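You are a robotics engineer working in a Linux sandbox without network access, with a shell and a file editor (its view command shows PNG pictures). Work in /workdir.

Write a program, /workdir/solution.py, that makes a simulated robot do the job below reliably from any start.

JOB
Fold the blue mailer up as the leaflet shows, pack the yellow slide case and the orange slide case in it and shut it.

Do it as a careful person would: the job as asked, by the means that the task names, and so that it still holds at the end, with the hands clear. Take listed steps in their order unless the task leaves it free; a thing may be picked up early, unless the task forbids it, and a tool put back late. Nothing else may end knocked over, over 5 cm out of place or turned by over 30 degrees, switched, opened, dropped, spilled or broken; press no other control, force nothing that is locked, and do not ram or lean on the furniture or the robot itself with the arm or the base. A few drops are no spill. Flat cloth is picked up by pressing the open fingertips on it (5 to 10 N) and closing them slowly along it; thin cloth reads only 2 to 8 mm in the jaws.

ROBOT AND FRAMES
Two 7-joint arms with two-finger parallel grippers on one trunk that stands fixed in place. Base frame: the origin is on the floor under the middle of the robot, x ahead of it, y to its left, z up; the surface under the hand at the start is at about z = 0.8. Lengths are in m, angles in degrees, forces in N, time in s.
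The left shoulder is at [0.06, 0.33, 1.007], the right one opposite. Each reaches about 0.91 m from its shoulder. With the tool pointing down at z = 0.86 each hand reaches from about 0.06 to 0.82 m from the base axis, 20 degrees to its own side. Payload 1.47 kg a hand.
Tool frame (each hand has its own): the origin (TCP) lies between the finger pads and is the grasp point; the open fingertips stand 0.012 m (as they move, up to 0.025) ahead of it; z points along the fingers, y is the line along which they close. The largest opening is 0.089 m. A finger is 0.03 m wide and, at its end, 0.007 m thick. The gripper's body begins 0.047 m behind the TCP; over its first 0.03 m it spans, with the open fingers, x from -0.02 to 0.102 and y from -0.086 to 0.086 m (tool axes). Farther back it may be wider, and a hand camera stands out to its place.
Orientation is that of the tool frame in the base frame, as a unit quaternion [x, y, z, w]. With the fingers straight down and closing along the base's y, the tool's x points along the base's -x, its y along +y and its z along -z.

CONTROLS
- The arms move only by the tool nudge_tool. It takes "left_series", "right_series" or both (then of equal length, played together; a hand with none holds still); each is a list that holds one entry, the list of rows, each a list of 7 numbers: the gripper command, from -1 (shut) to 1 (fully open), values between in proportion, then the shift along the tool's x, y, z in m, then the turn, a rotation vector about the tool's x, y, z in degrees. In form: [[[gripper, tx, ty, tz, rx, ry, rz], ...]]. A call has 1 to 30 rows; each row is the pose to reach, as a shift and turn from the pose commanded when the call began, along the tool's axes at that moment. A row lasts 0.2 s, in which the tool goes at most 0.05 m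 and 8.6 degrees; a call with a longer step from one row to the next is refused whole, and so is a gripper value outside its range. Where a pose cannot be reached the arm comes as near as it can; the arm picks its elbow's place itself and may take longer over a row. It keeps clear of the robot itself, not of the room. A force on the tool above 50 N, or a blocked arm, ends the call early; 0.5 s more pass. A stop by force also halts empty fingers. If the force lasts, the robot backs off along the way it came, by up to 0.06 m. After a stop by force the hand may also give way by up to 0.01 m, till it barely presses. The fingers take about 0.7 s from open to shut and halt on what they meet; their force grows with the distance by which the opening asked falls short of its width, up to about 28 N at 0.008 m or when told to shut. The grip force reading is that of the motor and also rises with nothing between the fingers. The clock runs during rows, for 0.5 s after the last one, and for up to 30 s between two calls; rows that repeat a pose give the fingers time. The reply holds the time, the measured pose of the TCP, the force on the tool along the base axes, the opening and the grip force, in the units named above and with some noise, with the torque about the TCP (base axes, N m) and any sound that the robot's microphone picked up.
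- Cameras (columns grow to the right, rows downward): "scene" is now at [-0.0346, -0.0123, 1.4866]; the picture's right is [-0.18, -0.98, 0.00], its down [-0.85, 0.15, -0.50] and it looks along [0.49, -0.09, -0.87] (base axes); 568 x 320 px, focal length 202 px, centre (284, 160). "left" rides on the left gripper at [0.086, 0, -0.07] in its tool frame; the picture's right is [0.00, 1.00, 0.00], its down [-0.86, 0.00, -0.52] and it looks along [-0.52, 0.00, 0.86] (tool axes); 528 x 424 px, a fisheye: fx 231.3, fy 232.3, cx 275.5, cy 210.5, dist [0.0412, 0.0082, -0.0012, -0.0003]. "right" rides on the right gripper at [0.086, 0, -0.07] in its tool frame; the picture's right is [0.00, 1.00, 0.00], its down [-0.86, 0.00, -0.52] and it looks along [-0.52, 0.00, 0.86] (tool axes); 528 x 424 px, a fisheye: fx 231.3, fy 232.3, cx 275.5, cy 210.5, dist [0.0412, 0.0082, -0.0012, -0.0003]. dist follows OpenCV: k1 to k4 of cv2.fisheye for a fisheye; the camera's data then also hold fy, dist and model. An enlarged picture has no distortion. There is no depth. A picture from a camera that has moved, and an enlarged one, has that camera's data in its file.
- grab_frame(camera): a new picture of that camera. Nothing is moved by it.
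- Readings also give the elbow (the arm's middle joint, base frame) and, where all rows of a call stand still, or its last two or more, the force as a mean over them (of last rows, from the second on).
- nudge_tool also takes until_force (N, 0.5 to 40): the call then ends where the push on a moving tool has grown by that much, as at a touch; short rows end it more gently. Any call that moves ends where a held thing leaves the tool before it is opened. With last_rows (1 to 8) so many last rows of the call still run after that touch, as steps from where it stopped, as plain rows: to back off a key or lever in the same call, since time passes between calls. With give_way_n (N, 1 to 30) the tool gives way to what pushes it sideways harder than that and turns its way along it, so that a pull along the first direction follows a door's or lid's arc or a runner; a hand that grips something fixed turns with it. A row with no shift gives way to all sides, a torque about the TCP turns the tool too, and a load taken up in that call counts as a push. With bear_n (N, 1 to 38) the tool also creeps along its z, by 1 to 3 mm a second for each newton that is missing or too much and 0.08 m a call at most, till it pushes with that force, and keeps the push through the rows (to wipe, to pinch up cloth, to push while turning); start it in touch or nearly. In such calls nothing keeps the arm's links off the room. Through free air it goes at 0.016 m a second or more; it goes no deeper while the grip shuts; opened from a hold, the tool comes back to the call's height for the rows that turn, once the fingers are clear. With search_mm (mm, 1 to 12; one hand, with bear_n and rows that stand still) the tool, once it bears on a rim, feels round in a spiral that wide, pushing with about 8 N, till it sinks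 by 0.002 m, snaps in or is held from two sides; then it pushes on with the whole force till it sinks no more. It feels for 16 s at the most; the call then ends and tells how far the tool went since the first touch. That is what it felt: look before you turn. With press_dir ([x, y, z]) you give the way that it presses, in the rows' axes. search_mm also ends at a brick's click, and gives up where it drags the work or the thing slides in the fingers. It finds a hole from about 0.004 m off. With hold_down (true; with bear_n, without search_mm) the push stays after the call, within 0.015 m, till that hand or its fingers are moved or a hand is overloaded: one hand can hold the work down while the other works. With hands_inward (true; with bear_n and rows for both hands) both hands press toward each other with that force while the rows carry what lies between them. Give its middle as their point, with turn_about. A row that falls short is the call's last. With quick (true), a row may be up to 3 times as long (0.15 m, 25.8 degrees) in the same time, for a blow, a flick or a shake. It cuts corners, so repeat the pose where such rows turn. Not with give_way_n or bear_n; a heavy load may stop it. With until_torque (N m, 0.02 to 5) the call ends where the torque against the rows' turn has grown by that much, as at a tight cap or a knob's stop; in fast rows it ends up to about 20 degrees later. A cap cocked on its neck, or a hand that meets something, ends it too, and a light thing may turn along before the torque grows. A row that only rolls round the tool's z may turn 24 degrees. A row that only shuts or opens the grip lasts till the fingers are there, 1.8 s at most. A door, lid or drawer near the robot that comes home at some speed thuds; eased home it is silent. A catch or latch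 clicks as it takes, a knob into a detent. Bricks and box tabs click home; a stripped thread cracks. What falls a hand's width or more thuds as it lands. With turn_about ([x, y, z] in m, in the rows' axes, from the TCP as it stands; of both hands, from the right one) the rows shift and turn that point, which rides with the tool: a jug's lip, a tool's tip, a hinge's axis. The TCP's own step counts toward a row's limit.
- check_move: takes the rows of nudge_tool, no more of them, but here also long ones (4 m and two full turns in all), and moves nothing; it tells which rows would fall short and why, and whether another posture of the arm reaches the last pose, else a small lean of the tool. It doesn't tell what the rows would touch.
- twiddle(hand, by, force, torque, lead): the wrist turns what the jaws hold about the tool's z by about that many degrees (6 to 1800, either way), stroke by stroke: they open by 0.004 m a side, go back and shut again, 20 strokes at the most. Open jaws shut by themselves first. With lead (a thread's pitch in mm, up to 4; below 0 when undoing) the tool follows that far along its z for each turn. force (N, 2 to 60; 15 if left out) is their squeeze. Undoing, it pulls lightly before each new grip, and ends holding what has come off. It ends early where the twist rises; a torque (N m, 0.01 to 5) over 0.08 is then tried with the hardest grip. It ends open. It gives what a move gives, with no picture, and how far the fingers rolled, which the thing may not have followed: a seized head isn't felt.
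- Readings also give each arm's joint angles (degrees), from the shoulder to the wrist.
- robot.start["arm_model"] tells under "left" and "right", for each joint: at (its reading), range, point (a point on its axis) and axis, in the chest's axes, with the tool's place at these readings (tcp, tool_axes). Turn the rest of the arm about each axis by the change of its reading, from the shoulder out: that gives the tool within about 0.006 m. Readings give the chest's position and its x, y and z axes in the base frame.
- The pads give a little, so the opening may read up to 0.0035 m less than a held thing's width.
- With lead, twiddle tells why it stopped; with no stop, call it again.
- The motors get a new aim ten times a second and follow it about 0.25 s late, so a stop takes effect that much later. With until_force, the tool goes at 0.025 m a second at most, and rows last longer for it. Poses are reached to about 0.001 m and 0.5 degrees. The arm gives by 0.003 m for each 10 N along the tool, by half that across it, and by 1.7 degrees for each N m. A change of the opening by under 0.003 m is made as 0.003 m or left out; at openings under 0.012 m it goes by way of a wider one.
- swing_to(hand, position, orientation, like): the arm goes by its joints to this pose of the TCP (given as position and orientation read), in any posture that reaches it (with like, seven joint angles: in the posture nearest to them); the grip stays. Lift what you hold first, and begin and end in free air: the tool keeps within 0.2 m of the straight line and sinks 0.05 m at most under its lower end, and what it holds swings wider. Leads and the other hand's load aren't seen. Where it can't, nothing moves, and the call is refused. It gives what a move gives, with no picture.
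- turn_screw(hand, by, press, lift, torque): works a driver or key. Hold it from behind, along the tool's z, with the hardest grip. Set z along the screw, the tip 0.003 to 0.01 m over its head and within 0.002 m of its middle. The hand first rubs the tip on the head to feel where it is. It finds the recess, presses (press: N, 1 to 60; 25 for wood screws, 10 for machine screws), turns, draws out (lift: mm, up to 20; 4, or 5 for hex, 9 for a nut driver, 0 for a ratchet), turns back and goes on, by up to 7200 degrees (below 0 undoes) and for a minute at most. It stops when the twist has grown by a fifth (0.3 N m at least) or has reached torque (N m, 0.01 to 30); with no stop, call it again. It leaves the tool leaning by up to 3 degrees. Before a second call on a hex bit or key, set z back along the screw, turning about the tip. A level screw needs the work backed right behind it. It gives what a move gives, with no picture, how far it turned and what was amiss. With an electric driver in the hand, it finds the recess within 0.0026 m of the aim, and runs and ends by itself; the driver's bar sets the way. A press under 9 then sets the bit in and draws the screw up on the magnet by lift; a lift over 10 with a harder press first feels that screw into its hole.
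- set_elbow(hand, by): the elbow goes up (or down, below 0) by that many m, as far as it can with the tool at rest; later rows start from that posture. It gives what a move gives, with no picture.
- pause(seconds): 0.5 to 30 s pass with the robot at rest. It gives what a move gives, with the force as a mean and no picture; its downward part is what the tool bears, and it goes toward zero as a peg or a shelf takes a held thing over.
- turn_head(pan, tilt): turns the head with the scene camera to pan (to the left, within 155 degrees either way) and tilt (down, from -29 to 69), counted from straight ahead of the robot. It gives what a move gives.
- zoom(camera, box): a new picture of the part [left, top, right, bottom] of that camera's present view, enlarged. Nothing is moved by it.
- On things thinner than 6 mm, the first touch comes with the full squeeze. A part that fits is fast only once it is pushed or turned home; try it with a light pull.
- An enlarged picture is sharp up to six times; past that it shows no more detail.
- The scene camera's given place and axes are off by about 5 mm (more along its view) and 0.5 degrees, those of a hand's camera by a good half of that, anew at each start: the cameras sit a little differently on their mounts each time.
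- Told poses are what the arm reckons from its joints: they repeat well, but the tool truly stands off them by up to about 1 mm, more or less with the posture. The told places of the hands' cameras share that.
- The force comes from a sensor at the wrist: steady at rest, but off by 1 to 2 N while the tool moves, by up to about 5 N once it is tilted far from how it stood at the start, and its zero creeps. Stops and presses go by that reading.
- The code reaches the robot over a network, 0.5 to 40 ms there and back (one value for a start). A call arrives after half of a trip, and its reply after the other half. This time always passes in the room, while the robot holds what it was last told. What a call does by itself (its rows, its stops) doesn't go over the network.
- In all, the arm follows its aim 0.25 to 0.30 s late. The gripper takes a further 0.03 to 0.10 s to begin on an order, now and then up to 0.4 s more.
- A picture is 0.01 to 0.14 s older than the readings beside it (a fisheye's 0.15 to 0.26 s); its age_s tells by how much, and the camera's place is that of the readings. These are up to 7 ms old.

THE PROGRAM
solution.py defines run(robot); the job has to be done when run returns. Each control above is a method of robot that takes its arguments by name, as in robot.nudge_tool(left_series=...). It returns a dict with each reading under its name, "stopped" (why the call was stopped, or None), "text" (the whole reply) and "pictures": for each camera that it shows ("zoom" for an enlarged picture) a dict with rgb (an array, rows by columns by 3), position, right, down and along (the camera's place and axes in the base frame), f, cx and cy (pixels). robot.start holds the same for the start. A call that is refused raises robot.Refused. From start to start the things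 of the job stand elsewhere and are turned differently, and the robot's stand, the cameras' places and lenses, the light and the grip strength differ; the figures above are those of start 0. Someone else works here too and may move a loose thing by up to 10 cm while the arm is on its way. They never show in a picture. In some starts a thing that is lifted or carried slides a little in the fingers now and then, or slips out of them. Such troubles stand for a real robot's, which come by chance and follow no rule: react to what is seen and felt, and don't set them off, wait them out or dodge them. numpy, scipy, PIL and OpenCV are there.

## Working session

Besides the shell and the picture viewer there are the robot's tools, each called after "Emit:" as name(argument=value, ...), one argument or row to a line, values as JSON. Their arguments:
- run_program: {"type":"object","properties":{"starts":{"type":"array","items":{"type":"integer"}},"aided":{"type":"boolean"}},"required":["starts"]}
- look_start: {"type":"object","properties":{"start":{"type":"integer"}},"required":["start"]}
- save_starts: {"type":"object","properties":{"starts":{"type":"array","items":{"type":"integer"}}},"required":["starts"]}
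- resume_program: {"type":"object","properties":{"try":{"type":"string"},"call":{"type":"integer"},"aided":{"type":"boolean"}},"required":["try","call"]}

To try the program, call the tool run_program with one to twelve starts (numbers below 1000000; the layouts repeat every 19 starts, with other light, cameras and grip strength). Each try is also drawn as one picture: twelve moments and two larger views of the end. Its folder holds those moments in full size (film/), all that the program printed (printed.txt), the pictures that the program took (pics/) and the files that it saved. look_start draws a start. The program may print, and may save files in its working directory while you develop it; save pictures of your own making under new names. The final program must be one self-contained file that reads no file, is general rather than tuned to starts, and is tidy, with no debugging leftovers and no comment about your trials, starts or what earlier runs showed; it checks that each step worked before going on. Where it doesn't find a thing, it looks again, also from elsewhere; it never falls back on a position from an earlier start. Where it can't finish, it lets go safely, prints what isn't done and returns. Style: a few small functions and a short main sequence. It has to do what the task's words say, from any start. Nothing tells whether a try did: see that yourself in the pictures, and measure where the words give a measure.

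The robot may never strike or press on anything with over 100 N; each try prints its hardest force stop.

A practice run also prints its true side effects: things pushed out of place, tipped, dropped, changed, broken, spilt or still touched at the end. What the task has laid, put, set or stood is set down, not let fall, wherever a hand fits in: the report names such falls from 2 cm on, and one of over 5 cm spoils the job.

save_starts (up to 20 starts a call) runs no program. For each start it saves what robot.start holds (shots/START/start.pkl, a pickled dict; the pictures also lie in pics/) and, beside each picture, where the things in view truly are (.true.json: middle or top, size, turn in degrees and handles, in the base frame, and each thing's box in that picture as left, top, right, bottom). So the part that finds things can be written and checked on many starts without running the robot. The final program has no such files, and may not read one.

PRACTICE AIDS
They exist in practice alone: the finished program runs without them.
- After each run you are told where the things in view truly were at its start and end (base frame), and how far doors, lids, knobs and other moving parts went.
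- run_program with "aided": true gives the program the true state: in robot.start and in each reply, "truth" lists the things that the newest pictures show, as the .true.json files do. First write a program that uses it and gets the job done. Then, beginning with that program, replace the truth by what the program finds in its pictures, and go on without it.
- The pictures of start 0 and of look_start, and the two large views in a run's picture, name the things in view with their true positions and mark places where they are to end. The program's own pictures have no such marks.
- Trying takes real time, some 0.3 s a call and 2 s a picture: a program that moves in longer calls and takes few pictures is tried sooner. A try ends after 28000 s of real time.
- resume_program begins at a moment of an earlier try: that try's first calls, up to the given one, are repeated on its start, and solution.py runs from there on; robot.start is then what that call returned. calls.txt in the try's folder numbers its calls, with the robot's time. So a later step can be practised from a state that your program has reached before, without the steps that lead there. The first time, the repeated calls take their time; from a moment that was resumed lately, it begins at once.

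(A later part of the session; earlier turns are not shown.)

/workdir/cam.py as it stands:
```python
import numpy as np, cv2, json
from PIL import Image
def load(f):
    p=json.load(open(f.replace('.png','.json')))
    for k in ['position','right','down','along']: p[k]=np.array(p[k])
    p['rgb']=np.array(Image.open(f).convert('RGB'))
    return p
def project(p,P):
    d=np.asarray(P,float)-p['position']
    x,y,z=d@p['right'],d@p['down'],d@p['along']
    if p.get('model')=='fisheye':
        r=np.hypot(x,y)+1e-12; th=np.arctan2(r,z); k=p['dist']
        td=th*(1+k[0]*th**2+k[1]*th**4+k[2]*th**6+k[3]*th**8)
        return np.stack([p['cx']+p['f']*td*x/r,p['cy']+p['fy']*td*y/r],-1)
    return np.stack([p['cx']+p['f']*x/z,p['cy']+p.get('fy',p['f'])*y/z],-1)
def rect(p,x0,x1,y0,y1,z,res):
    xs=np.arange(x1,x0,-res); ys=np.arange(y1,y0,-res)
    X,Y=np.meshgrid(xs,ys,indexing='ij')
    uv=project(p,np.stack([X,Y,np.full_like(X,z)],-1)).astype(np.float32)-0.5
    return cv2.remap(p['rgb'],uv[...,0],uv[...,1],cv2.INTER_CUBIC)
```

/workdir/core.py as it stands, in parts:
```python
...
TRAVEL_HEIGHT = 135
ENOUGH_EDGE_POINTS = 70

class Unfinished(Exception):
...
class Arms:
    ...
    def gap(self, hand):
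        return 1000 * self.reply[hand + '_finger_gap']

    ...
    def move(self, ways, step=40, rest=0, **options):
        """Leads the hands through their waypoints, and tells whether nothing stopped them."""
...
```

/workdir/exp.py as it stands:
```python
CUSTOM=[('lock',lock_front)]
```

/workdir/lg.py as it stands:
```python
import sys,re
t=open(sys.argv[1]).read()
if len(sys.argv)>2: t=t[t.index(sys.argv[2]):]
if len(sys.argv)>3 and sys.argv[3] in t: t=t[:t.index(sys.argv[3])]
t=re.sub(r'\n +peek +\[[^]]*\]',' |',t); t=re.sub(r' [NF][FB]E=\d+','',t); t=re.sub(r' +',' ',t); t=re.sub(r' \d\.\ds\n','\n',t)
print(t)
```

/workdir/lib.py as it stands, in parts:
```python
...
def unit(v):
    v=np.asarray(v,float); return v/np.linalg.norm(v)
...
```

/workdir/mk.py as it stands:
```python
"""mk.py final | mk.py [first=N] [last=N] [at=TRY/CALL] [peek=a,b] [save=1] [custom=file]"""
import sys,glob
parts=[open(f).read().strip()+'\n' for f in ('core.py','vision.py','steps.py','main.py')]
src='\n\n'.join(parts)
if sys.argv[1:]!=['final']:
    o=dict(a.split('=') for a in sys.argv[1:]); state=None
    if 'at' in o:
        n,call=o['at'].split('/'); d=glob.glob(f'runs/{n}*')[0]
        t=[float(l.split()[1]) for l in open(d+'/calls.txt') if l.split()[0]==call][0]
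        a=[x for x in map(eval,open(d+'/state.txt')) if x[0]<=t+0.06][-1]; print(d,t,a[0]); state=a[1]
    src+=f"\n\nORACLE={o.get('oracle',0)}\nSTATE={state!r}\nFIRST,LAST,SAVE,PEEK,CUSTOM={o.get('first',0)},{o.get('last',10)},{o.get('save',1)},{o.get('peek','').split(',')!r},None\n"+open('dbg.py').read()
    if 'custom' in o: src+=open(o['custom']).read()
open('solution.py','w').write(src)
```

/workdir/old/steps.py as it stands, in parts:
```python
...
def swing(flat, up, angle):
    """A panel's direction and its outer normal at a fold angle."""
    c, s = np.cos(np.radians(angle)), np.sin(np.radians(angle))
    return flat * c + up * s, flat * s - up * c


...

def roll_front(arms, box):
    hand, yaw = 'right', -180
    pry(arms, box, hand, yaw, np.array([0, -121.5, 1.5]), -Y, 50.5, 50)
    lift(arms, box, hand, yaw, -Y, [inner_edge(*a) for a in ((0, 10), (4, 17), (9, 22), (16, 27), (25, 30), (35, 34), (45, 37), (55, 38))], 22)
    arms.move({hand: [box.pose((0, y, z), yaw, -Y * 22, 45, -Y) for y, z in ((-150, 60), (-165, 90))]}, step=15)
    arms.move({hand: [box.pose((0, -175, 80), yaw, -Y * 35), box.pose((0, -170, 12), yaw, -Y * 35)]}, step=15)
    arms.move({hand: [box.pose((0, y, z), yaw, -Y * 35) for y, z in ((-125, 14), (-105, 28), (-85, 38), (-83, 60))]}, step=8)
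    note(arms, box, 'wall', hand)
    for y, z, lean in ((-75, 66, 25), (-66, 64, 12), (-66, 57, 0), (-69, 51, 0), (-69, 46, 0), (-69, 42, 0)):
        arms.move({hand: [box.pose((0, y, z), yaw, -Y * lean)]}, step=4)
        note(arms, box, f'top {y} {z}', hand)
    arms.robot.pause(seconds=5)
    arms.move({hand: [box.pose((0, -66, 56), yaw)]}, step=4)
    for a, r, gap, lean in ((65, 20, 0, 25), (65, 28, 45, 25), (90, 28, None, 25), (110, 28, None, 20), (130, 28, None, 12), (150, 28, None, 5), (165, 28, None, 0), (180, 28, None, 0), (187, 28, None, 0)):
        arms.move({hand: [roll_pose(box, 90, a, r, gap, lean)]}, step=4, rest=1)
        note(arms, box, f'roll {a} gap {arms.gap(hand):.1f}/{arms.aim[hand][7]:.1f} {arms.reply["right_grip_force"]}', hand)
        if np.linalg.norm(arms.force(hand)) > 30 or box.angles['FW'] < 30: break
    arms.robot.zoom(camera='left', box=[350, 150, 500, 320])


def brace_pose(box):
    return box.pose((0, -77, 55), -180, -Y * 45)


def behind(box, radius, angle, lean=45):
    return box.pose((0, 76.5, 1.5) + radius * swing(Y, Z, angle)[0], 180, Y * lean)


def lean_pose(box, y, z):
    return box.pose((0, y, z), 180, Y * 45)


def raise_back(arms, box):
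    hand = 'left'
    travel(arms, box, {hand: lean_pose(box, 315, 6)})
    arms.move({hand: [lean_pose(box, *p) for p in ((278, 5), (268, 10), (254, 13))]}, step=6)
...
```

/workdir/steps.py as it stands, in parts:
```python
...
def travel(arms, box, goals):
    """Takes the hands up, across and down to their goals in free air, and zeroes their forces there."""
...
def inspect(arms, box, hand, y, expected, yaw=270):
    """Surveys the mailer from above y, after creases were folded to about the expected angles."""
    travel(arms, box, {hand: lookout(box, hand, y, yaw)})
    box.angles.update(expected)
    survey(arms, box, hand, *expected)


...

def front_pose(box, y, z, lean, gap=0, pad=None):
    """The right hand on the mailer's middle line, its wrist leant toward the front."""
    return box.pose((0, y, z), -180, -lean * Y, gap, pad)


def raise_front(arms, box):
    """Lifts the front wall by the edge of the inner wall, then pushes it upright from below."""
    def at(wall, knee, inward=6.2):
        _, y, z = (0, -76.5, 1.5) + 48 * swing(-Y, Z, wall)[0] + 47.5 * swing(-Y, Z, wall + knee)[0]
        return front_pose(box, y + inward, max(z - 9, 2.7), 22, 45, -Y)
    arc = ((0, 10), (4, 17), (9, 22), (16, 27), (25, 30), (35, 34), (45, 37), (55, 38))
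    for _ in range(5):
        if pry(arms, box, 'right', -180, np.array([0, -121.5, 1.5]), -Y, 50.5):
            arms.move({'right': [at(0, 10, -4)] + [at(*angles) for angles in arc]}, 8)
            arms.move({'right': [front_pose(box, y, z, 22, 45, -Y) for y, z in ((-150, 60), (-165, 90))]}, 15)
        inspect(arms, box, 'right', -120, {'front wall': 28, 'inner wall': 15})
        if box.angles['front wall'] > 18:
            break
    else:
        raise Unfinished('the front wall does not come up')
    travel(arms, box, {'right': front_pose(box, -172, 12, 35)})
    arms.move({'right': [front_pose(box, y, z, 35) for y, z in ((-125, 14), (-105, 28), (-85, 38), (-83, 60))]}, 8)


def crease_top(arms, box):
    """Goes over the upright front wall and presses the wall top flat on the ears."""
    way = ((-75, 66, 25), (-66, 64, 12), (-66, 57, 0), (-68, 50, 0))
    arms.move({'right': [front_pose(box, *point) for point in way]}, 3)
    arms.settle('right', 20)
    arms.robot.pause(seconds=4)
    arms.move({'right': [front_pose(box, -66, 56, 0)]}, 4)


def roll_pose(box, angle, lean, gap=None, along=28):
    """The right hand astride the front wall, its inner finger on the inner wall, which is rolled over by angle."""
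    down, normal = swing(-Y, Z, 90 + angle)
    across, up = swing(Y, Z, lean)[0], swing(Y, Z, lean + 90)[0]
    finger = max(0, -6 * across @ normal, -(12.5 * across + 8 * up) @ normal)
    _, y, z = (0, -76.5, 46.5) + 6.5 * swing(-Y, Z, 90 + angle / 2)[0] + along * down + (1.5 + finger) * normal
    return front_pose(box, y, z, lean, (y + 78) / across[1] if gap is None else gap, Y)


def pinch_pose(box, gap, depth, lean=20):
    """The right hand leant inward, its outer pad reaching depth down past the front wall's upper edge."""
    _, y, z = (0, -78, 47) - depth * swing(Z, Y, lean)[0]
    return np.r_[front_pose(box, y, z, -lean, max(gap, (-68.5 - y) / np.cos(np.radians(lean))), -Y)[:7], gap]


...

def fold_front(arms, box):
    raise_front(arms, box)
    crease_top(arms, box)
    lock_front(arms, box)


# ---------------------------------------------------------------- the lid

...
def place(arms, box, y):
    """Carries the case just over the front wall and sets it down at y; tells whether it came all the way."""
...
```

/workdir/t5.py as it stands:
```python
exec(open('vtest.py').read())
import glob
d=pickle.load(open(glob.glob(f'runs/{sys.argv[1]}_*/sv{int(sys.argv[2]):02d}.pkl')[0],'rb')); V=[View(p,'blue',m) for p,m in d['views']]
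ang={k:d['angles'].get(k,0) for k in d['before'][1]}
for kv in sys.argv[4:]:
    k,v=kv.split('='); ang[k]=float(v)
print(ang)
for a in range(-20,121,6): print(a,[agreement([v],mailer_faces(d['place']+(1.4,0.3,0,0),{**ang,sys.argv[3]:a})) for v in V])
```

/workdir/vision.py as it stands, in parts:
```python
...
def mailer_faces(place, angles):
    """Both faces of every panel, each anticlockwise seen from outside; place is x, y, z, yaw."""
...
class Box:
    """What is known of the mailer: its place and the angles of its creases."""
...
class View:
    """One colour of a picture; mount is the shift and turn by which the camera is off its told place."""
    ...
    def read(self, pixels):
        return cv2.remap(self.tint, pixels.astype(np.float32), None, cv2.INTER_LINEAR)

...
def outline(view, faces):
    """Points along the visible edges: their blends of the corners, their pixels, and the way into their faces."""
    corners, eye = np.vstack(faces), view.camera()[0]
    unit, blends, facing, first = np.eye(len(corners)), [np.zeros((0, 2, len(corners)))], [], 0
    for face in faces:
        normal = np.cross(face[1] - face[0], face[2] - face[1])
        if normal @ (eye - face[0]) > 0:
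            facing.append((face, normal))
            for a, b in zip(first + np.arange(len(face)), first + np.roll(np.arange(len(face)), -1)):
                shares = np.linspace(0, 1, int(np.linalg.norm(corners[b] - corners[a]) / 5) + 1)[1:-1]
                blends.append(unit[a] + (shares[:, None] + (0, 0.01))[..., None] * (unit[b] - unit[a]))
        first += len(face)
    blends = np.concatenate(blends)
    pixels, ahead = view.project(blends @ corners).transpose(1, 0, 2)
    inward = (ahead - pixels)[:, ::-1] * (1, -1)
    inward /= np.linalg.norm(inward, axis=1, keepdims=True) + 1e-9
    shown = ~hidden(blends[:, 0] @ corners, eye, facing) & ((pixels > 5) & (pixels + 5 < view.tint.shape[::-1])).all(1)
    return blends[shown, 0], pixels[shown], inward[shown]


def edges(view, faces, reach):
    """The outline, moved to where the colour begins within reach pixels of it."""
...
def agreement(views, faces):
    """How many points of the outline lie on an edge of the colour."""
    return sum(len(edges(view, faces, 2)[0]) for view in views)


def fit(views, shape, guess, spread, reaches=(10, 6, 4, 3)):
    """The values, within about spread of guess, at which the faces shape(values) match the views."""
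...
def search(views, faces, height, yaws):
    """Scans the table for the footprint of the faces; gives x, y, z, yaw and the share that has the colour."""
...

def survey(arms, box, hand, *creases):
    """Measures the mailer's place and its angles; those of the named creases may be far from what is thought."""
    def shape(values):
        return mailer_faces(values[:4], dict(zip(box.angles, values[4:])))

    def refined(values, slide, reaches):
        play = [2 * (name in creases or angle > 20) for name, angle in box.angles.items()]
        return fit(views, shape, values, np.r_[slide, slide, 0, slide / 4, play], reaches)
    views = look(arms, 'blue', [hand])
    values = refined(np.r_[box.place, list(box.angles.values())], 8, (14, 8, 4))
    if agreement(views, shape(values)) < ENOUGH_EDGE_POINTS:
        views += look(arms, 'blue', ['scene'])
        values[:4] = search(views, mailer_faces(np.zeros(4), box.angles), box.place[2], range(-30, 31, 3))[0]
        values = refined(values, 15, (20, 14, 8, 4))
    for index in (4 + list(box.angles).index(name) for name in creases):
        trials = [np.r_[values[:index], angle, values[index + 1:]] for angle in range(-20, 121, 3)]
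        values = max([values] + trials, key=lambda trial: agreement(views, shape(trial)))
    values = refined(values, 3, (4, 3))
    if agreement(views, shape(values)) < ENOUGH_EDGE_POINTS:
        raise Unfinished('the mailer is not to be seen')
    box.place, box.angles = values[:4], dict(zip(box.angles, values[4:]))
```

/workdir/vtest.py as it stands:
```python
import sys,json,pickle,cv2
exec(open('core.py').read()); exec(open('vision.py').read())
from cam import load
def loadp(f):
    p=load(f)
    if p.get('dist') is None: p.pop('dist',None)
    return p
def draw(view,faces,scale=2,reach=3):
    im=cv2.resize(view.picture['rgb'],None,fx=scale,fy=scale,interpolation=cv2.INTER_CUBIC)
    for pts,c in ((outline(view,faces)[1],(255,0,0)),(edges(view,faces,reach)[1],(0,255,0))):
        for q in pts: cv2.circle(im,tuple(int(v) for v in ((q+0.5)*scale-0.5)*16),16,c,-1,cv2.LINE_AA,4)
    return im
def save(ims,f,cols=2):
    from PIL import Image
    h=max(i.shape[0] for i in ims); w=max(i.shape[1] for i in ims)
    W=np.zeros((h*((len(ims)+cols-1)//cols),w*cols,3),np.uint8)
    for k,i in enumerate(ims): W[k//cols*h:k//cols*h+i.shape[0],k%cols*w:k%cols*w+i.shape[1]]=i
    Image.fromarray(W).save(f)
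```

```bash
cd /workdir && python lg.py runs/035_start6/log.txt | cut -c1-150 | head -70
```

```text
== lock 237.2 [ 15 -10 -26 154 42 49 -42] [64 25 -9 96 5 59 54]
 240.4 lock_front r e=0.8,-0.3,0.4 F=0.3,0.0,1.5 g=44.9/1 | FS=86 NS=87 FRW=81 WT=62 IW=13
 243.4 lock_front r e=0.5,0.8,4.6 F=-1.1,-1.3,8.6 g=26.5/2 | FS=90 NS=90 FRW=91 WT=98 IW=30
 244.8 lock_front r e=-0.1,1.4,2.1 F=0.6,1.4,4.1 g=30.0/1 | IW=43
 246.1 lock_front r e=-0.4,1.9,1.1 F=1.5,4.2,2.7 g=26.9/5 | IW=49
 247.1 lock_front r e=-0.0,2.0,1.0 F=1.6,4.0,1.4 g=21.8/6 | IW=58
 248.6 lock_front r e=-0.3,2.3,0.5 F=0.4,3.4,1.4 g=21.1/19 | FRW=89 WT=96 IW=62
 249.8 lock_front r e=-0.3,3.0,5.5 F=-1.2,1.5,9.4 g=21.1/18 | 
 251.1 lock_front r e=-0.3,4.0,10.6 F=-3.1,0.2,17.1 g=21.1/6 | 
 252.6 lock_front r e=-0.5,3.0,1.9 F=0.6,4.6,3.7 g=28.5/12 | WT=94 IW=65
 254.8 lock_front r e=-0.2,-0.6,-0.6 F=-0.1,0.3,-0.3 g=34.7/0 | FS=86 NS=87 FRW=51 WT=56 IW=35
 256.0 lock_front r e=-0.0,-1.1,2.6 F=-1.6,-2.9,5.0 g=13.3/21 | FRW=56 WT=59 IW=28
 258.0 lock_front r e=0.1,-1.7,5.5 F=-3.4,-6.0,11.3 g=13.7/21 | FRW=45 WT=87 IW=27
 259.2 lock_front r e=0.3,-1.5,6.6 F=-3.8,-7.1,13.0 g=13.7/21 | FS=88 NS=89 FRW=44 WT=90
 260.4 lock_front r e=0.3,-1.6,8.3 F=-5.0,-8.3,16.0 g=13.7/21 | FS=90 NS=90 WT=93
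 261.6 lock_front r e=0.4,-0.9,0.4 F=-0.5,-1.2,2.4 g=8.2/21 | FS=86 NS=87 FRW=49 WT=71 IW=28
 264.0 lock_front r e=0.0,-0.6,-0.1 F=0.3,0.4,1.9 g=44.5/0 | FRW=30 WT=76 IW=44
 267.0 lock_front r e=0.7,4.6,8.7 F=-0.5,4.3,10.9 g=30.0/5 | FS=90 NS=90 FRW=61 WT=74
 268.4 lock_front r e=0.5,-0.8,2.3 F=-1.8,-3.2,7.2 g=34.3/3 | WT=71 IW=48
 269.6 lock_front r e=0.4,1.0,1.5 F=0.7,2.6,4.2 g=30.8/8 | FRW=58
 270.6 lock_front r e=0.5,1.4,1.2 F=1.4,3.5,3.6 g=29.6/12 | FRW=54 WT=72
 271.6 lock_front r e=0.6,1.1,1.2 F=1.1,2.6,3.1 g=29.6/12 | FRW=51
 272.9 lock_front r e=0.5,2.2,5.4 F=-0.8,1.0,10.1 g=29.6/11 | IW=49
 274.1 lock_front r e=0.6,2.7,7.4 F=-1.7,0.2,12.7 g=30.0/13 | FRW=52 WT=68 IW=53
 275.1 lock_front r e=0.7,1.0,6.7 F=-2.7,-2.3,12.7 g=30.4/12 |
 277.2 lock_front r e=0.1,-0.5,-0.3 F=-0.3,0.4,-0.1 g=34.3/0 | FS=86 NS=87 FRW=45 WT=56 IW=35
 278.4 lock_front r e=0.2,-1.7,1.6 F=-1.0,-2.7,4.6 g=12.5/21 | FRW=53 WT=62 IW=30
 280.4 lock_front r e=-0.0,-1.3,5.6 F=-3.2,-5.6,11.8 g=12.5/21 | FRW=44 WT=86 IW=29
 281.6 lock_front r e=0.3,-2.1,6.6 F=-4.1,-7.4,13.1 g=12.5/21 | FS=88 NS=89 FRW=42 WT=90
 282.9 lock_front r e=0.3,-1.8,8.8 F=-4.9,-8.3,16.2 g=12.5/21 | FS=90 NS=90 WT=91
 284.1 lock_front r e=0.1,-1.5,0.0 F=0.0,-1.7,2.3 g=7.4/21 | FS=86 NS=87 FRW=47 WT=71
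 286.4 lock_front r e=-0.1,-0.8,-0.3 F=-1.0,0.5,1.9 g=44.5/0 | FRW=31 WT=76 IW=44
 289.5 lock_front r e=1.5,3.5,7.7 F=-1.2,3.2,10.9 g=30.8/6 | FS=89 NS=89 FRW=60 WT=75
 290.9 lock_front r e=1.2,-0.7,2.6 F=-0.7,-1.7,6.5 g=34.3/3 | WT=74
 292.1 lock_front r e=1.2,0.8,1.9 F=1.4,1.8,3.7 g=32.0/8 | FRW=57
 293.7 lock_front r e=1.0,0.7,1.5 F=1.6,1.2,4.3 g=32.0/12 | FRW=54 WT=74 IW=45
 294.7 lock_front r e=0.9,0.2,1.1 F=1.2,0.7,3.5 g=31.6/12 | NS=90 FRW=51
 295.9 lock_front r e=0.9,1.1,5.8 F=-0.5,-0.7,10.4 g=31.6/12 | IW=47
 297.1 lock_front r e=1.0,2.6,7.0 F=1.6,2.9,9.9 g=30.0/10 | FRW=52 WT=69 IW=52
 298.1 lock_front r e=1.0,0.9,6.0 F=-0.9,-1.6,11.2 g=30.8/10 |
 300.2 lock_front r e=-0.5,-0.7,-1.0 F=-0.2,0.7,-0.1 g=34.7/0 | FS=86 NS=87 FRW=45 WT=56 IW=35
 301.5 lock_front r e=0.1,-1.9,1.8 F=-1.9,-2.8,4.7 g=12.9/21 | FRW=54 WT=60 IW=29
 303.5 lock_front r e=0.1,-1.9,5.2 F=-3.5,-6.1,10.6 g=12.9/21 | FRW=44 WT=87 IW=28
 304.7 lock_front r e=-0.0,-1.7,6.5 F=-4.2,-7.1,12.8 g=13.3/20 | FS=88 NS=89 FRW=42 WT=90
 305.9 lock_front r e=-0.0,-1.9,8.3 F=-4.8,-7.8,15.0 g=13.3/21 | FS=90 NS=90 FRW=42 WT=92
 307.1 lock_front r e=0.1,-1.6,0.4 F=-0.5,-1.5,1.9 g=8.2/20 | FS=86 NS=87 FRW=48 WT=71
 309.5 lock_front r e=0.2,-0.9,-0.4 F=0.3,0.5,2.2 g=44.9/0 | FRW=31 WT=76 IW=44
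 312.5 lock_front r e=0.6,3.6,7.7 F=0.4,3.4,10.8 g=30.0/6 | FS=89 NS=89 FRW=59 WT=74
 313.9 lock_front r e=0.5,-0.3,2.0 F=-1.0,-1.6,5.9 g=33.9/3 | FRW=60 WT=73 IW=45
 315.7 lock_front r e=0.5,0.3,1.3 F=0.6,2.6,4.3 g=31.6/7 | FRW=57
 316.7 lock_front r e=0.5,-0.0,0.8 F=0.0,1.7,2.8 g=30.0/9 | NS=90 FRW=52 WT=74
 317.7 lock_front r e=0.4,0.2,0.5 F=0.3,2.2,2.5 g=30.0/9 | FRW=50
 318.9 lock_front r e=0.4,1.2,5.0 F=-0.9,1.9,9.6 g=30.0/9 | FS=90 IW=47
 331.5 lock_front r e=1.6,2.5,6.1 F=-0.1,1.4,10.2 g=30.8/11 | FRW=52 WT=71 IW=50
 332.6 lock_front r e=1.6,0.9,5.6 F=-1.2,-1.4,11.6 g=31.2/12 |
 334.6 lock_front r e=-0.3,-0.7,-1.0 F=-0.3,0.3,-0.2 g=34.3/0 | FS=86 NS=87 FRW=45 WT=56 IW=35
 335.8 lock_front r e=-0.0,-1.3,1.6 F=-1.5,-2.5,4.5 g=12.5/21 | FRW=54 WT=60 IW=30
 337.8 lock_front r e=-0.0,-1.2,5.2 F=-3.3,-6.0,10.7 g=12.9/21 | FRW=44 WT=86 IW=28
 339.0 lock_front r e=-0.1,-1.9,6.0 F=-4.3,-7.8,12.7 g=12.9/20 | FS=89 NS=89 FRW=42 WT=91
 340.2 lock_front r e=-0.2,-1.7,8.2 F=-4.8,-8.2,15.5 g=12.9/21 | FS=90 WT=92
 341.4 lock_front r e=-0.0,-0.7,0.5 F=-0.7,-1.7,2.3 g=8.2/21 | FS=86 NS=87 FRW=48 WT=71
FAILED lock 343.2 a hand is blocked on its way
```

```bash
cd /workdir && python - <<'EOF'
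s=open('steps.py').read()
old=s[s.index("def pinch_pose("):s.index("def fold_front")]
new='''def pinch_pose(box, gap, depth, lean=12):
    """The right hand leant inward, its outer pad reaching depth down past the front wall's upper edge."""
    _, y, z = (0, -78, 47) - depth * swing(Z, Y, lean)[0]
    return np.r_[front_pose(box, y, z, -lean, max(gap, (-68.5 - y) / np.cos(np.radians(lean))), -Y)[:7], gap]


def lock_front(arms, box):
    """Rolls the inner wall in; a slanting pinch lifts its tabs over the base, and a press clicks them home."""
    arms.move({'right': [roll_pose(box, 65, 25, 0, 20), roll_pose(box, 65, 25, 45)]}, 4, rest=2)
    arms.move({'right': [roll_pose(box, *stage) for stage in ((90, 25), (110, 20), (130, 12), (145, 5))]}, 3)
    arms.clicks = 0
    for _ in range(4):
        for stage in ((33, 28), (27, 29), (21, 28), (14, 27), (7, 26)):
            arms.move({'right': [pinch_pose(box, *stage)]}, 3, rest=1)
        if arms.gap('right') < 16:
            break
    else:
        return
    for stage in ((12, 30), (16, 33), (20, 33)):
        arms.move({'right': [pinch_pose(box, *stage)]}, 3, rest=1)
    arms.move({'right': [front_pose(box, -73, 20, 0, 30), front_pose(box, -73, 60, 0, 30)]}, 10)
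    arms.move({'right': [front_pose(box, -69, 60, 0)]}, rest=2)
    for z in (46, 43, 40, 37):
        arms.move({'right': [front_pose(box, -69, z, 0)]}, 3, rest=1)
    arms.move({'right': [front_pose(box, -69, 60, 0)]}, 10)
    box.angles.update({'wall top': 85, 'inner wall': 95})
    inspect(arms, box, 'right', -30, {'front wall': 89}, 180)
    if box.angles['front wall'] < 82:
        raise Unfinished('the tabs are not in their slots')


'''
s=s.replace(old,new)
open('steps.py','w').write(s)
EOF
python mk.py at=033_start6/138 custom=exp.py peek=lock_front
```

```text
runs/033_start6 237.2 237.2
```

Emit:
resume_program(
  try="033_start6",
  call=138,
  aided=true,
)

```text
start 6: the program ran to its end; ended at 266 s after 54 calls; force stops 0; side effects: slide mailer is still touched; picture: runs/036_start6/film.png
truly, at the start (base frame, m): blue mailer middle [0.38, 0.218, 0.816], turned 0.0 degrees; yellow slide case middle [0.289, -0.023, 0.824], turned -89.0 degrees; blue mailer inside top [0.38, 0.22, 0.818], turned 0.0 degrees; orange slide case middle [0.426, -0.051, 0.824], turned 2.0 degrees; blue mailer back wall middle [0.38, 0.318, 0.816], turned to -0.0 degrees (shut 90.0, open 0.0); packing board middle [0.38, 0.245, 0.807], turned -90.0 degrees; blue mailer left back ear middle [0.281, 0.317, 0.816], turned to 0.0 degrees (shut 90.0, open 0.0); blue mailer left side middle [0.281, 0.218, 0.816], turned to 0.0 degrees (shut 90.0, open 0.0); blue mailer right back ear middle [0.479, 0.317, 0.816], turned to 0.0 degrees (shut 90.0, open 0.0); blue mailer right side middle [0.479, 0.218, 0.816], turned to 0.0 degrees (shut 90.0, open 0.0); blue mailer lid middle [0.38, 0.412, 0.816], turned to 0.0 degrees (shut 90.0, open 0.0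); blue mailer left lid wing middle [0.291, 0.415, 0.816], turned to 0.0 degrees (shut 90.0, open 0.0); blue mailer front wall middle [0.38, 0.119, 0.816], turned to -0.0 degrees (shut 90.0, open 0.0); blue mailer right lid wing middle [0.469, 0.415, 0.816], turned to 0.0 degrees (shut 90.0, open 0.0); mailer leaflet middle [0.63, 0.245, 0.933], turned -90.0 degrees; blue mailer left front ear middle [0.281, 0.117, 0.816], turned to -0.0 degrees (shut 90.0, open 0.0)
truly, at the end (base frame, m): blue mailer middle [0.379, 0.219, 0.816], turned 0.0 degrees; yellow slide case middle [0.289, -0.023, 0.824], turned -89.0 degrees; blue mailer inside top [0.379, 0.221, 0.818], turned 0.0 degrees; orange slide case middle [0.426, -0.051, 0.824], turned 2.0 degrees; blue mailer back wall middle [0.379, 0.318, 0.817], turned to 0.5 degrees (shut 90.0, open 0.0); packing board middle [0.38, 0.245, 0.807], turned -90.0 degrees; blue mailer right back ear middle [0.431, 0.295, 0.839], turned to 84.8 degrees (shut 90.0, open 0.0); blue mailer left back ear middle [0.327, 0.294, 0.839], turned to 86.2 degrees (shut 90.0, open 0.0); blue mailer wall top middle [0.379, 0.146, 0.862], turned to 83.7 degrees (shut 90.0, open 0.0); blue mailer right side middle [0.456, 0.219, 0.839], turned to 88.9 degrees (shut 90.0, open 0.0); blue mailer left side middle [0.302, 0.219, 0.839], turned to 88.9 degrees (shut 90.0, open 0.0); blue mailer inner wall middle [0.379, 0.149, 0.84], turned to 95.4 degrees (shut 90.0, open 0.0); blue mailer front wall middle [0.379, 0.142, 0.839], turned to 89.4 degrees (shut 90.0, open 0.0); blue mailer right front ear middle [0.428, 0.146, 0.84], turned to 89.6 degrees (shut 90.0, open 0.0); blue mailer lid middle [0.379, 0.412, 0.817], turned to -0.3 degrees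 (shut 90.0, open 0.0); blue mailer right lid wing middle [0.468, 0.416, 0.817], turned to 0.0 degrees (shut 90.0, open 0.0)
truly, parts that move: blue mailer back wall turns from 90 (shut) to 0 (open) degrees: -0 at the start, -0 to 0.5 on the way, 0.5 at the end; blue mailer left back ear turns from 90 (shut) to 0 (open) degrees: 0 at the start, 0 to 86.2 on the way, 86.2 at the end; blue mailer left side turns from 90 (shut) to 0 (open) degrees: 0 at the start, 0 to 90.5 on the way, 88.9 at the end; blue mailer right back ear turns from 90 (shut) to 0 (open) degrees: 0 at the start, 0 to 84.8 on the way, 84.8 at the end; blue mailer right side turns from 90 (shut) to 0 (open) degrees: 0 at the start, 0 to 90.5 on the way, 88.9 at the end; blue mailer lid turns from 90 (shut) to 0 (open) degrees: 0 at the start, -0.3 to 0 on the way, -0.3 at the end; blue mailer left lid wing turns from 90 (shut) to 0 (open) degrees: 0 at the start, 0 to 0 on the way, 0 at the end; blue mailer front wall turns from 90 (shut) to 0 (open) degrees: -0 at the start, -0 to 90.7 on the way, 89.4 at the end
all done 265.7
```

```bash
cd /workdir && python lg.py runs/036_start6/log.txt | cut -c1-150 | head -50
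```

```text
== lock 237.2 [ 15 -10 -26 154 42 49 -42] [64 25 -9 96 5 59 54]
 239.6 lock_front r e=0.5,-0.1,0.9 F=0.4,0.4,1.4 g=44.9/1 | FS=86 NS=87 FRW=78 WT=64 IW=14
 242.6 lock_front r e=1.3,1.0,5.0 F=-1.2,-0.8,8.1 g=26.5/2 | FS=90 NS=90 FRW=91 WT=98 IW=30
 244.2 lock_front r e=0.5,1.4,2.1 F=0.2,1.5,3.3 g=32.8/0 | IW=50
 245.4 lock_front r e=0.6,1.7,1.6 F=0.5,3.4,2.9 g=28.5/3 | IW=58
 247.2 lock_front r e=0.1,2.1,0.2 F=2.0,5.2,-1.1 g=26.9/12 | FRW=89 WT=95 IW=64
 248.2 lock_front r e=0.0,1.8,-0.4 F=0.9,4.5,-1.3 g=19.5/10 | FS=88 NS=88 FRW=90 WT=73 IW=98
 249.2 lock_front r e=0.4,-0.3,-0.8 F=-1.5,0.4,-2.3 g=14.0/14 | WT=69 IW=111
 250.4 lock_front r e=0.7,0.2,2.8 F=-2.8,-1.3,3.4 g=14.0/3 | WT=76 IW=104
 252.2 lock_front r e=1.0,-0.5,-0.3 F=0.0,-0.1,-0.1 g=16.8/2 | WT=78 IW=101
 253.2 lock_front r e=0.3,-0.4,-0.3 F=-1.0,-0.9,0.2 g=19.5/1 | 
 255.2 lock_front r e=0.3,-0.3,0.1 F=-0.2,0.2,0.0 g=29.6/0 | 
 256.4 lock_front r e=0.1,-0.3,0.2 F=-0.7,0.4,-0.1 g=0.0/17 | 
 TEXT nudge_tool heard: click, click
 258.2 lock_front r e=0.4,0.1,2.6 F=-1.0,-0.5,4.0 g=0.0/17 | WT=81 IW=98
 259.4 lock_front r e=0.4,1.0,5.1 F=-2.8,-1.4,7.5 g=0.0/17 |
 260.7 lock_front r e=0.4,1.1,7.9 F=-4.3,-3.4,12.2 g=0.0/17 | 
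 261.9 lock_front r e=0.6,1.2,10.7 F=-4.3,-4.7,16.0 g=0.0/17 | FRW=91 WT=83 IW=96
 263.1 lock_front r e=0.7,-0.5,0.3 F=-0.3,0.5,-0.5 g=0.0/17 | FRW=89
 sv1 t=266 [187] [-4.5 -1. -0.1] FRW=90/89
all done 265.7
```

```bash
cd /workdir && cat > t4.py <<'EOF'
exec(open('vtest.py').read())
import glob,time
SH=lambda n:'FRW' if n=='front wall' else ''.join(w[0] for w in n.split()).upper() if ' ' in n else n[:3].upper()
files=sorted(f for r in sys.argv[1].split(',') for f in glob.glob(f'runs/{r}*/sv*.pkl'))
E={}
for f in files:
    d=pickle.load(open(f,'rb')); V=[View(p,'blue',m) for p,m in d['views']]
    if d['place'] is None: continue
    def look(arms,colour,cameras=None): return list(V[:1]) if cameras!=['scene'] else []
    box=Box(); box.place=d['before'][0].copy(); box.angles=dict(d['before'][1]); a=d['angles']
    cr=[c for c in d['creases'] if c not in('wall top','inner wall','lid') or d['before'][1]['front wall']<50]
    for k in a:
        if k not in cr and 'own' not in sys.argv: box.angles[k]=a[k]
    try: survey(None,box,None,*cr)
    except Unfinished as e: print(e)
    e=(box.place-d['place'])[[0,1,3]]; E.setdefault(f.split('/')[1],[]).append(e)
    s=' '.join(f"{SH(k)}={v:.0f}"+(f"/{a[k]:.0f}" if k in a else '') for k,v in box.angles.items() if k in cr or (k in a and abs(a[k]-v)>5))
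    if (s and 'q' not in sys.argv) or (abs(e)>(3,2.5,1)).any(): print(f[5:-4],[agreement([v],mailer_faces(box.place,box.angles)) for v in V],e.round(1),s)
for k,e in E.items(): print(k,np.mean(e,0).round(1),np.std(e,0).round(1))
EOF
python t4.py 033,036 q; python - <<'EOF'
s=open('/workdir/vision.py').read()
old=s[s.index("        normal = np.cross(face[1] - face[0]"):s.index("        first += len(face)")]
new='''        normal, ray = np.cross(face[1] - face[0], face[2] - face[1]), eye - face.mean(0)
        slant = normal @ ray / np.linalg.norm(normal) / np.linalg.norm(ray)
        if slant > 0:
            facing.append((face, normal))
        if not 0 < slant < 0.15:
            for a, b in zip(first + np.arange(len(face)), first + np.roll(np.arange(len(face)), -1)):
                shares = np.linspace(0, 1, int(np.linalg.norm(corners[b] - corners[a]) / 5) + 1)[1:-1]
                blends.append(unit[a] + (shares[:, None] + (0, 0.01))[..., None] * (unit[b] - unit[a]))
'''
open('/workdir/vision_old.py','w').write(s)
open('/workdir/vision.py','w').write(s.replace(old,new))
EOF
echo; python t4.py 033,036
```

```text
033_start2/sv17 [112] [-1.4 -5.1 -0.2] TUC=40/46
033_start6/sv16 [118] [-0.4 -3.7  0.1] TUC=42/45
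036_start6/sv01 [148] [-4.6 -0.8 -0.1] FRW=90/89 NS=95/89
033_start2 [-1.2  0.1  0.2] [0.9 1.3 0.3]
033_start6 [-0.1 -0.5 -0. ] [0.4 1.1 0.1]
033_start8 [ 0.6 -0.  -0.3] [0.5 0.8 0.2]
036_start6 [-4.6 -0.8 -0.1] [0. 0. 0.]

033_start2/sv04 [236] [-2.9  0.8  0.6] NS=10/12
033_start2/sv05 [224] [-2.9  0.5  0. ] NS=87/85
033_start2/sv06 [213] [-2.9  0.6  0.6] FS=85/85
033_start2/sv07 [239] [-2.3 -0.5  0.6] NBE=85/86 FBE=82/83
033_start2/sv10 [231] [-0.  -0.3  0.4] NFE=85/85 FFE=83/84
033_start2/sv11 [195] [-0.3  0.6  0.5] FRW=28/29 IW=10/9
033_start2/sv12 [174] [-0.8 -1.9 -0.3] FRW=112/90
033_start2/sv15 [132] [-1.1  0.4  0.1] NW=106/98
033_start2/sv16 [146] [-1.7  0.1 -0.2] FW=109/100
the mailer is not to be seen
033_start2/sv17 [81] [-2.2  0.  -0.2] TUC=33/46
033_start2/sv18 [114] [-1.8  2.2 -0.1] FRW=96/90
033_start2/sv20 [153] [-0.7  0.3 -0.2] BW=34/43
033_start6/sv04 [210] [-0.2 -1.2 -0.3] NS=87/87
033_start6/sv05 [222] [-0.5 -1.4  0.1] FS=85/85
033_start6/sv06 [236] [-0.3 -2.6  0.1] NBE=86/86 FBE=85/85
033_start6/sv09 [230] [ 0.2 -0.3  0. ] NFE=85/84 FFE=84/85
033_start6/sv10 [177] [0.5 0.2 0.2] FRW=28/29 IW=11/10
033_start6/sv11 [162] [-0.2 -1.2 -0.1] FRW=113/90
033_start6/sv14 [150] [-1.1 -0.8  0.3] NW=106/102
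033_start6/sv15 [127] [-0.4 -1.1  0.2] FW=106/101
033_start6/sv16 [79] [-0.4 -6.8  0.2] TUC=36/45
033_start6/sv19 [151] [ 0.2  0.6 -0.1] BW=10/42
033_start6/sv27 [135] [-0.2  1.2 -0.2] BW=87/89
033_start8/sv07 [223] [ 0.4 -0.5 -0.4] NS=87/86
033_start8/sv08 [222] [ 0.4 -0.8 -0.2] FS=85/85
033_start8/sv09 [247] [ 0.9 -2.1 -0.3] NBE=85/86 FBE=83/85
033_start8/sv12 [230] [ 0.4  0.7 -0.5] NFE=85/86 FFE=83/84
033_start8/sv13 [182] [ 1.4  1.7 -0.7] FRW=27/28 IW=13/11
033_start8/sv14 [169] [ 0.7 -0.7 -0.6] FRW=114/90
036_start6/sv01 [183] [ 0.2 -1.7 -0. ] FRW=81/89 FFE=83/90
033_start2 [-1.3  0.4  0.2] [0.9 0.8 0.3]
033_start6 [-0.1 -0.6 -0. ] [0.4 1.6 0.1]
033_start8 [ 0.6  0.  -0.3] [0.5 0.9 0.2]
036_start6 [ 0.2 -1.7 -0. ] [0. 0. 0.]
```

```bash
cd /workdir && cat > t3.py <<'EOF'
exec(open('vtest.py').read())
import glob
ims=[]
for a in sys.argv[1:]:
    r,n=a.split('/'); d=pickle.load(open(glob.glob(f'runs/{r}*/sv{int(n):02d}.pkl')[0],'rb')); v=View(d['views'][0][0],'blue',d['views'][0][1])
    ang={k:d['angles'].get(k,d['before'][1][k]) for k in d['before'][1]}
    ims.append(draw(v,mailer_faces(d['place'],ang),1.8,2)[:660,150:800])
save(ims,'pics/a.png',min(len(ims),2))
EOF
python t3.py 033_start2/17 036/1
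```

```text
(no output)
```

View /workdir/pics/a.png

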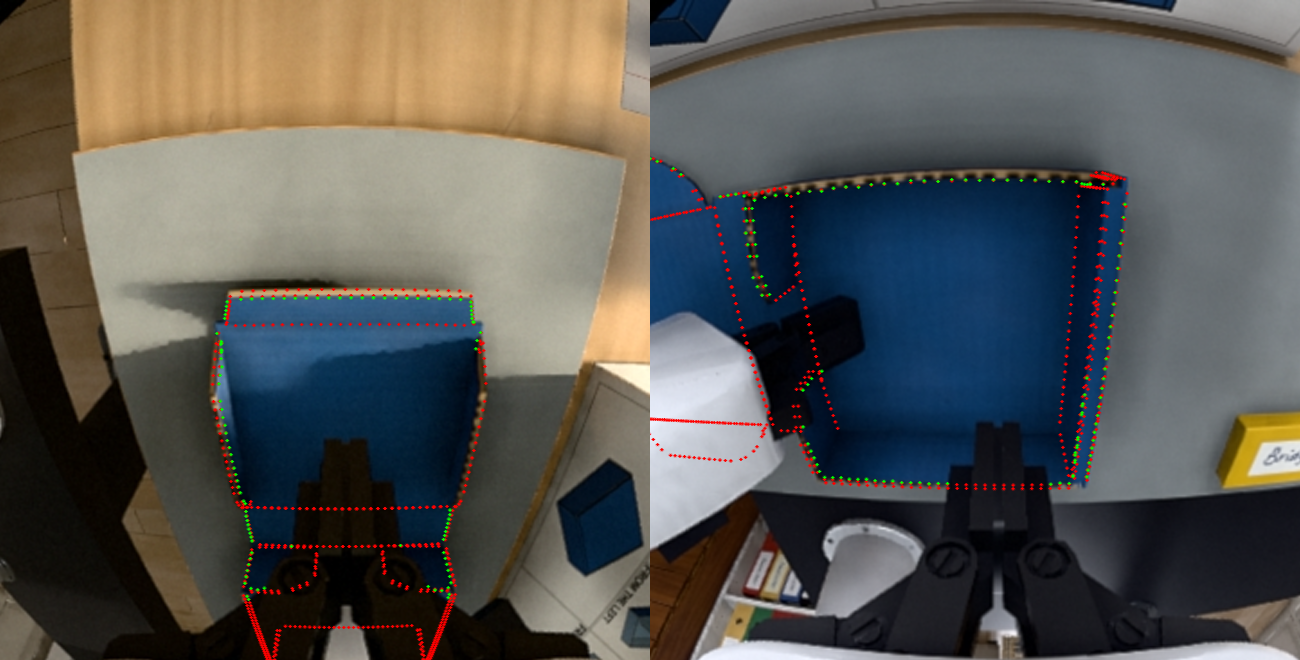

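```bash
cd /workdir && python - <<'EOF'
s=open('vision.py').read()
old=s[s.index("def survey("):]
new='''def survey(arms, box, hand, *creases):
    """Measures the mailer's place and its angles; those of the named creases may be far from what is thought."""
    def shape(values):
        return mailer_faces(values[:4], dict(zip(box.angles, values[4:])))

    def refined(values, slide, reaches):
        play = [20 if name in creases else 0.7 * (angle > 20) for name, angle in box.angles.items()]
        return fit(views, shape, values, np.r_[slide, slide, 0, slide / 4, play], reaches)
    views = look(arms, 'blue', [hand])
    values = refined(np.r_[box.place, list(box.angles.values())], 1 if creases else 8, (14, 8, 4))
    if agreement(views, shape(values)) < ENOUGH_EDGE_POINTS:
        views += look(arms, 'blue', ['scene'])
        values[:4] = search(views, mailer_faces(np.zeros(4), box.angles), box.place[2], range(-30, 31, 3))[0]
        values = refined(values, 15, (20, 14, 8, 4))
    for index in (4 + list(box.angles).index(name) for name in creases):
        trials = [np.r_[values[:index], angle, values[index + 1:]] for angle in range(-20, 121, 3)]
        values = max([values] + trials, key=lambda trial: agreement(views, shape(trial)))
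    values = refined(values, 1, (4, 3))
    if agreement(views, shape(values)) < ENOUGH_EDGE_POINTS:
        raise Unfinished('the mailer is not to be seen')
    box.place, box.angles = values[:4], dict(zip(box.angles, values[4:]))
'''
open('vision.py','w').write(s.replace(old,new))
EOF
python t4.py 033,036
```

```text
033_start2/sv04 [238] [-2.8  0.9  0.6] NS=11/12
033_start2/sv05 [223] [-2.9  0.4  0. ] NS=87/85
033_start2/sv06 [211] [-2.8  0.6  0.6] FS=85/85
033_start2/sv07 [230] [-2.2 -0.4  0.6] NBE=88/86 FBE=85/83
033_start2/sv10 [234] [-0.  -0.3  0.4] NFE=84/85 FFE=83/84
033_start2/sv11 [196] [-0.2  0.6  0.5] FRW=28/29 IW=10/9
033_start2/sv12 [164] [-0.7 -2.  -0.3] FRW=162/90
033_start2/sv15 [115] [-0.8  0.4  0.2] NW=95/98
033_start2/sv16 [120] [-2.1  0.1 -0.3] FW=103/100
the mailer is not to be seen
033_start2/sv17 [81] [-2.2  0.  -0.2] TUC=33/46
033_start2/sv20 [158] [-0.6  0.3 -0.2] BW=24/43
033_start6/sv04 [207] [-0.2 -1.2 -0.3] NS=87/87
033_start6/sv05 [219] [-0.5 -1.3  0.1] FS=86/85
033_start6/sv06 [240] [-0.3 -2.5  0. ] NBE=86/86 FBE=85/85
033_start6/sv09 [225] [ 0.2 -0.3  0. ] NFE=84/84 FFE=84/85
033_start6/sv10 [185] [0.6 0.2 0.1] FRW=28/29 IW=10/10
033_start6/sv11 [149] [-0.2 -1.  -0.1] FRW=145/90
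033_start6/sv14 [157] [-0.8 -0.9  0.3] NW=108/102
033_start6/sv15 [108] [-0.6 -1.2  0.1] FW=104/101
033_start6/sv16 [84] [-0.4  0.5  0.1] TUC=49/45
033_start6/sv19 [153] [ 0.2  0.6 -0. ] BW=10/42
033_start6/sv27 [141] [-0.3  1.2 -0.2] BW=84/89
033_start8/sv07 [223] [ 0.4 -0.4 -0.4] NS=87/86
033_start8/sv08 [221] [ 0.3 -0.8 -0.3] FS=85/85
033_start8/sv09 [244] [ 0.9 -2.1 -0.3] NBE=85/86 FBE=83/85
033_start8/sv12 [234] [ 0.4  0.7 -0.5] NFE=85/86 FFE=83/84
033_start8/sv13 [184] [ 1.4  1.8 -0.7] FRW=27/28 IW=13/11
033_start8/sv14 [159] [ 0.9 -0.4 -0.6] FRW=139/90
036_start6/sv01 [176] [ 0.1 -1.3  0. ] FRW=80/89
033_start2 [-1.2  0.1  0.2] [0.9 0.8 0.3]
033_start6 [-0.1 -0.5 -0. ] [0.4 1.  0.1]
033_start8 [ 0.6  0.  -0.3] [0.5 0.9 0.2]
036_start6 [ 0.1 -1.3  0. ] [0. 0. 0.]
```

```bash
cd /workdir && python - <<'EOF'
s=open('vision.py').read()
s=s.replace("0 < slant < 0.15","0 < slant < 0.08")
s=s.replace('''    """How many points of the outline lie on an edge of the colour."""
    return sum(len(edges(view, faces, 2)[0]) for view in views)''','''    """How long a stretch of the colour's edges the outline lies on, in steps of 8 pixels."""
    return sum(len(np.unique(edges(view, faces, 2)[1] // 8, axis=0)) for view in views)''')
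open('vision.py','w').write(s)
EOF
sed -i 's/^ENOUGH_EDGE_POINTS = 70/ENOUGH_EDGE_POINTS = 45/' core.py; python t4.py 033,036; python t5.py 036 1 'front wall' | tr '\n' ' ' | cut -c330-
```

```text
033_start2/sv04 [127] [-2.8  0.9  0.6] NS=11/12
033_start2/sv05 [129] [-2.9  0.4  0. ] NS=87/85
033_start2/sv06 [123] [-2.8  0.6  0.6] FS=85/85
033_start2/sv07 [137] [-2.2 -0.4  0.6] NBE=88/86 FBE=85/83
033_start2/sv10 [142] [-0.  -0.3  0.4] NFE=84/85 FFE=83/84
033_start2/sv11 [113] [-0.2  0.6  0.5] FRW=28/29 IW=10/9
033_start2/sv12 [66] [-0.7  0.3 -0.3] FRW=87/90
033_start2/sv15 [74] [-0.8  0.4  0.2] NW=100/98
033_start2/sv16 [73] [-2.1  0.1 -0.2] FW=101/100
033_start2/sv17 [64] [-1.5  0.5 -0.2] TUC=49/46
033_start2/sv20 [86] [-0.6  0.3 -0.1] BW=24/43
033_start6/sv04 [130] [-0.4 -1.2 -0.3] NS=87/87
033_start6/sv05 [126] [-0.5 -1.3  0.1] FS=85/85
033_start6/sv06 [130] [-0.3 -2.5  0. ] NBE=86/86 FBE=85/85
033_start6/sv09 [135] [ 0.2 -0.3  0. ] NFE=84/84 FFE=84/85
033_start6/sv10 [100] [0.6 0.2 0.1] FRW=28/29 IW=10/10
033_start6/sv11 [59] [-0.2  1.2 -0.1] FRW=82/90
033_start6/sv14 [78] [-0.8 -0.9  0.3] NW=108/102
033_start6/sv15 [73] [-0.5 -1.1  0.1] FW=104/101
033_start6/sv16 [67] [-0.3  0.9  0.1] TUC=49/45
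033_start6/sv19 [84] [ 0.2  0.6 -0. ] BW=10/42
033_start6/sv27 [56] [-0.3  1.2 -0.2] BW=84/89
033_start8/sv07 [132] [ 0.3 -0.3 -0.4] NS=87/86
033_start8/sv08 [125] [ 0.3 -0.8 -0.3] FS=85/85
033_start8/sv09 [134] [ 0.9 -2.1 -0.3] NBE=85/86 FBE=83/85
033_start8/sv12 [134] [ 0.4  0.7 -0.5] NFE=85/86 FFE=83/84
033_start8/sv13 [100] [ 1.3  1.8 -0.7] FRW=27/28 IW=13/11
033_start8/sv14 [65] [ 0.9 -0.4 -0.6] FRW=139/90
036_start6/sv01 [98] [ 0.2 -1.3  0. ] FRW=80/89
033_start2 [-1.2  0.2  0.2] [0.9 0.7 0.3]
033_start6 [-0.1 -0.3 -0. ] [0.4 1.1 0.1]
033_start8 [ 0.6  0.  -0.4] [0.5 0.9 0.2]
036_start6 [ 0.2 -1.3  0. ] [0. 0. 0.]
70] 34 [70] 40 [70] 46 [69] 52 [70] 58 [70] 64 [71] 70 [71] 76 [84] 82 [74] 88 [93] 94 [69] 100 [73] 106 [70] 112 [71] 118 [70] 
```

```bash
cd /workdir && python - <<'EOF'
s=open('steps.py').read()
old=s[s.index("        if box.angles['front wall'] > 18:"):s.index("def roll_pose")]
new='''        if box.angles['front wall'] > 18:
            return
    raise Unfinished('the front wall does not come up')


def crease_top(arms, box):
    """Pushes the front wall upright from below, goes over it, and presses the wall top flat on the ears."""
    travel(arms, box, {'right': front_pose(box, -172, 12, 35)})
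    arms.move({'right': [front_pose(box, y, z, 35) for y, z in ((-125, 14), (-105, 28), (-85, 38), (-83, 60))]}, 8)
    way = ((-75, 66, 25), (-66, 64, 12), (-66, 57, 0), (-68, 50, 0), (-68, 45, 0), (-69, 41, 0))
    arms.move({'right': [front_pose(box, *point) for point in way]}, 3, rest=20)
    arms.move({'right': [front_pose(box, -66, 56, 0)]}, 4)


'''
s=s.replace(old,new)
s=s.replace("Lifts the front wall by the edge of the inner wall, then pushes it upright from below.","Lifts the front wall by the edge of the inner wall, so that a finger gets under it.")
old=s[s.index("def lock_front("):s.index("# ---------------------------------------------------------------- the lid")]
new='''def roll_front(arms, box):
    """Rolls the inner wall in; a low, slanting pinch lifts its tabs over the base, and they drop into their slots."""
    arms.move({'right': [roll_pose(box, 65, 25, 0, 20), roll_pose(box, 65, 25, 45)]}, 4, rest=2)
    arms.move({'right': [roll_pose(box, *stage) for stage in ((90, 25), (110, 20), (130, 12), (145, 5))]}, 3)
    for _ in range(4):
        for stage in ((33, 28), (27, 29), (21, 28), (14, 27), (7, 26)):
            arms.move({'right': [pinch_pose(box, *stage)]}, 3, rest=1)
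        if arms.gap('right') < 16:
            break
    for stage in ((12, 30), (16, 33), (20, 33)):
        arms.move({'right': [pinch_pose(box, *stage)]}, 3, rest=1)
    arms.move({'right': [front_pose(box, -70, z, 0, 40) for z in (22, 60)]}, 10)


def fold_front(arms, box):
    raise_front(arms, box)
    arms.clicks = 0
    for _ in range(3):
        crease_top(arms, box)
        roll_front(arms, box)
        box.angles.update(LOCKED)
        inspect(arms, box, 'right', -30, {'front wall': 89}, 180)
        if box.angles['front wall'] > 70:
            break
    else:
        raise Unfinished('the tabs are not in their slots')
    box.angles.update(LOCKED)
    for z in (42, 37, 32):
        arms.move({'right': [front_pose(box, -69, 60, 0)]}, 20)
        arms.move({'right': [front_pose(box, -69, z, 0)]}, 3, rest=2)
        if arms.clicks >= 2:
            break


'''
s=s.replace(old,new)
s=s.replace("def front_pose(","""LOCKED = {'near side': 89, 'far side': 89, 'near front ear': 89.5, 'far front ear': 89.5,
          'front wall': 89.5, 'wall top': 82, 'inner wall': 97}


def front_pose(""",1)
open('steps.py','w').write(s)
EOF
python mk.py peek=crease_top,shut
```

```text
(no output)
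```

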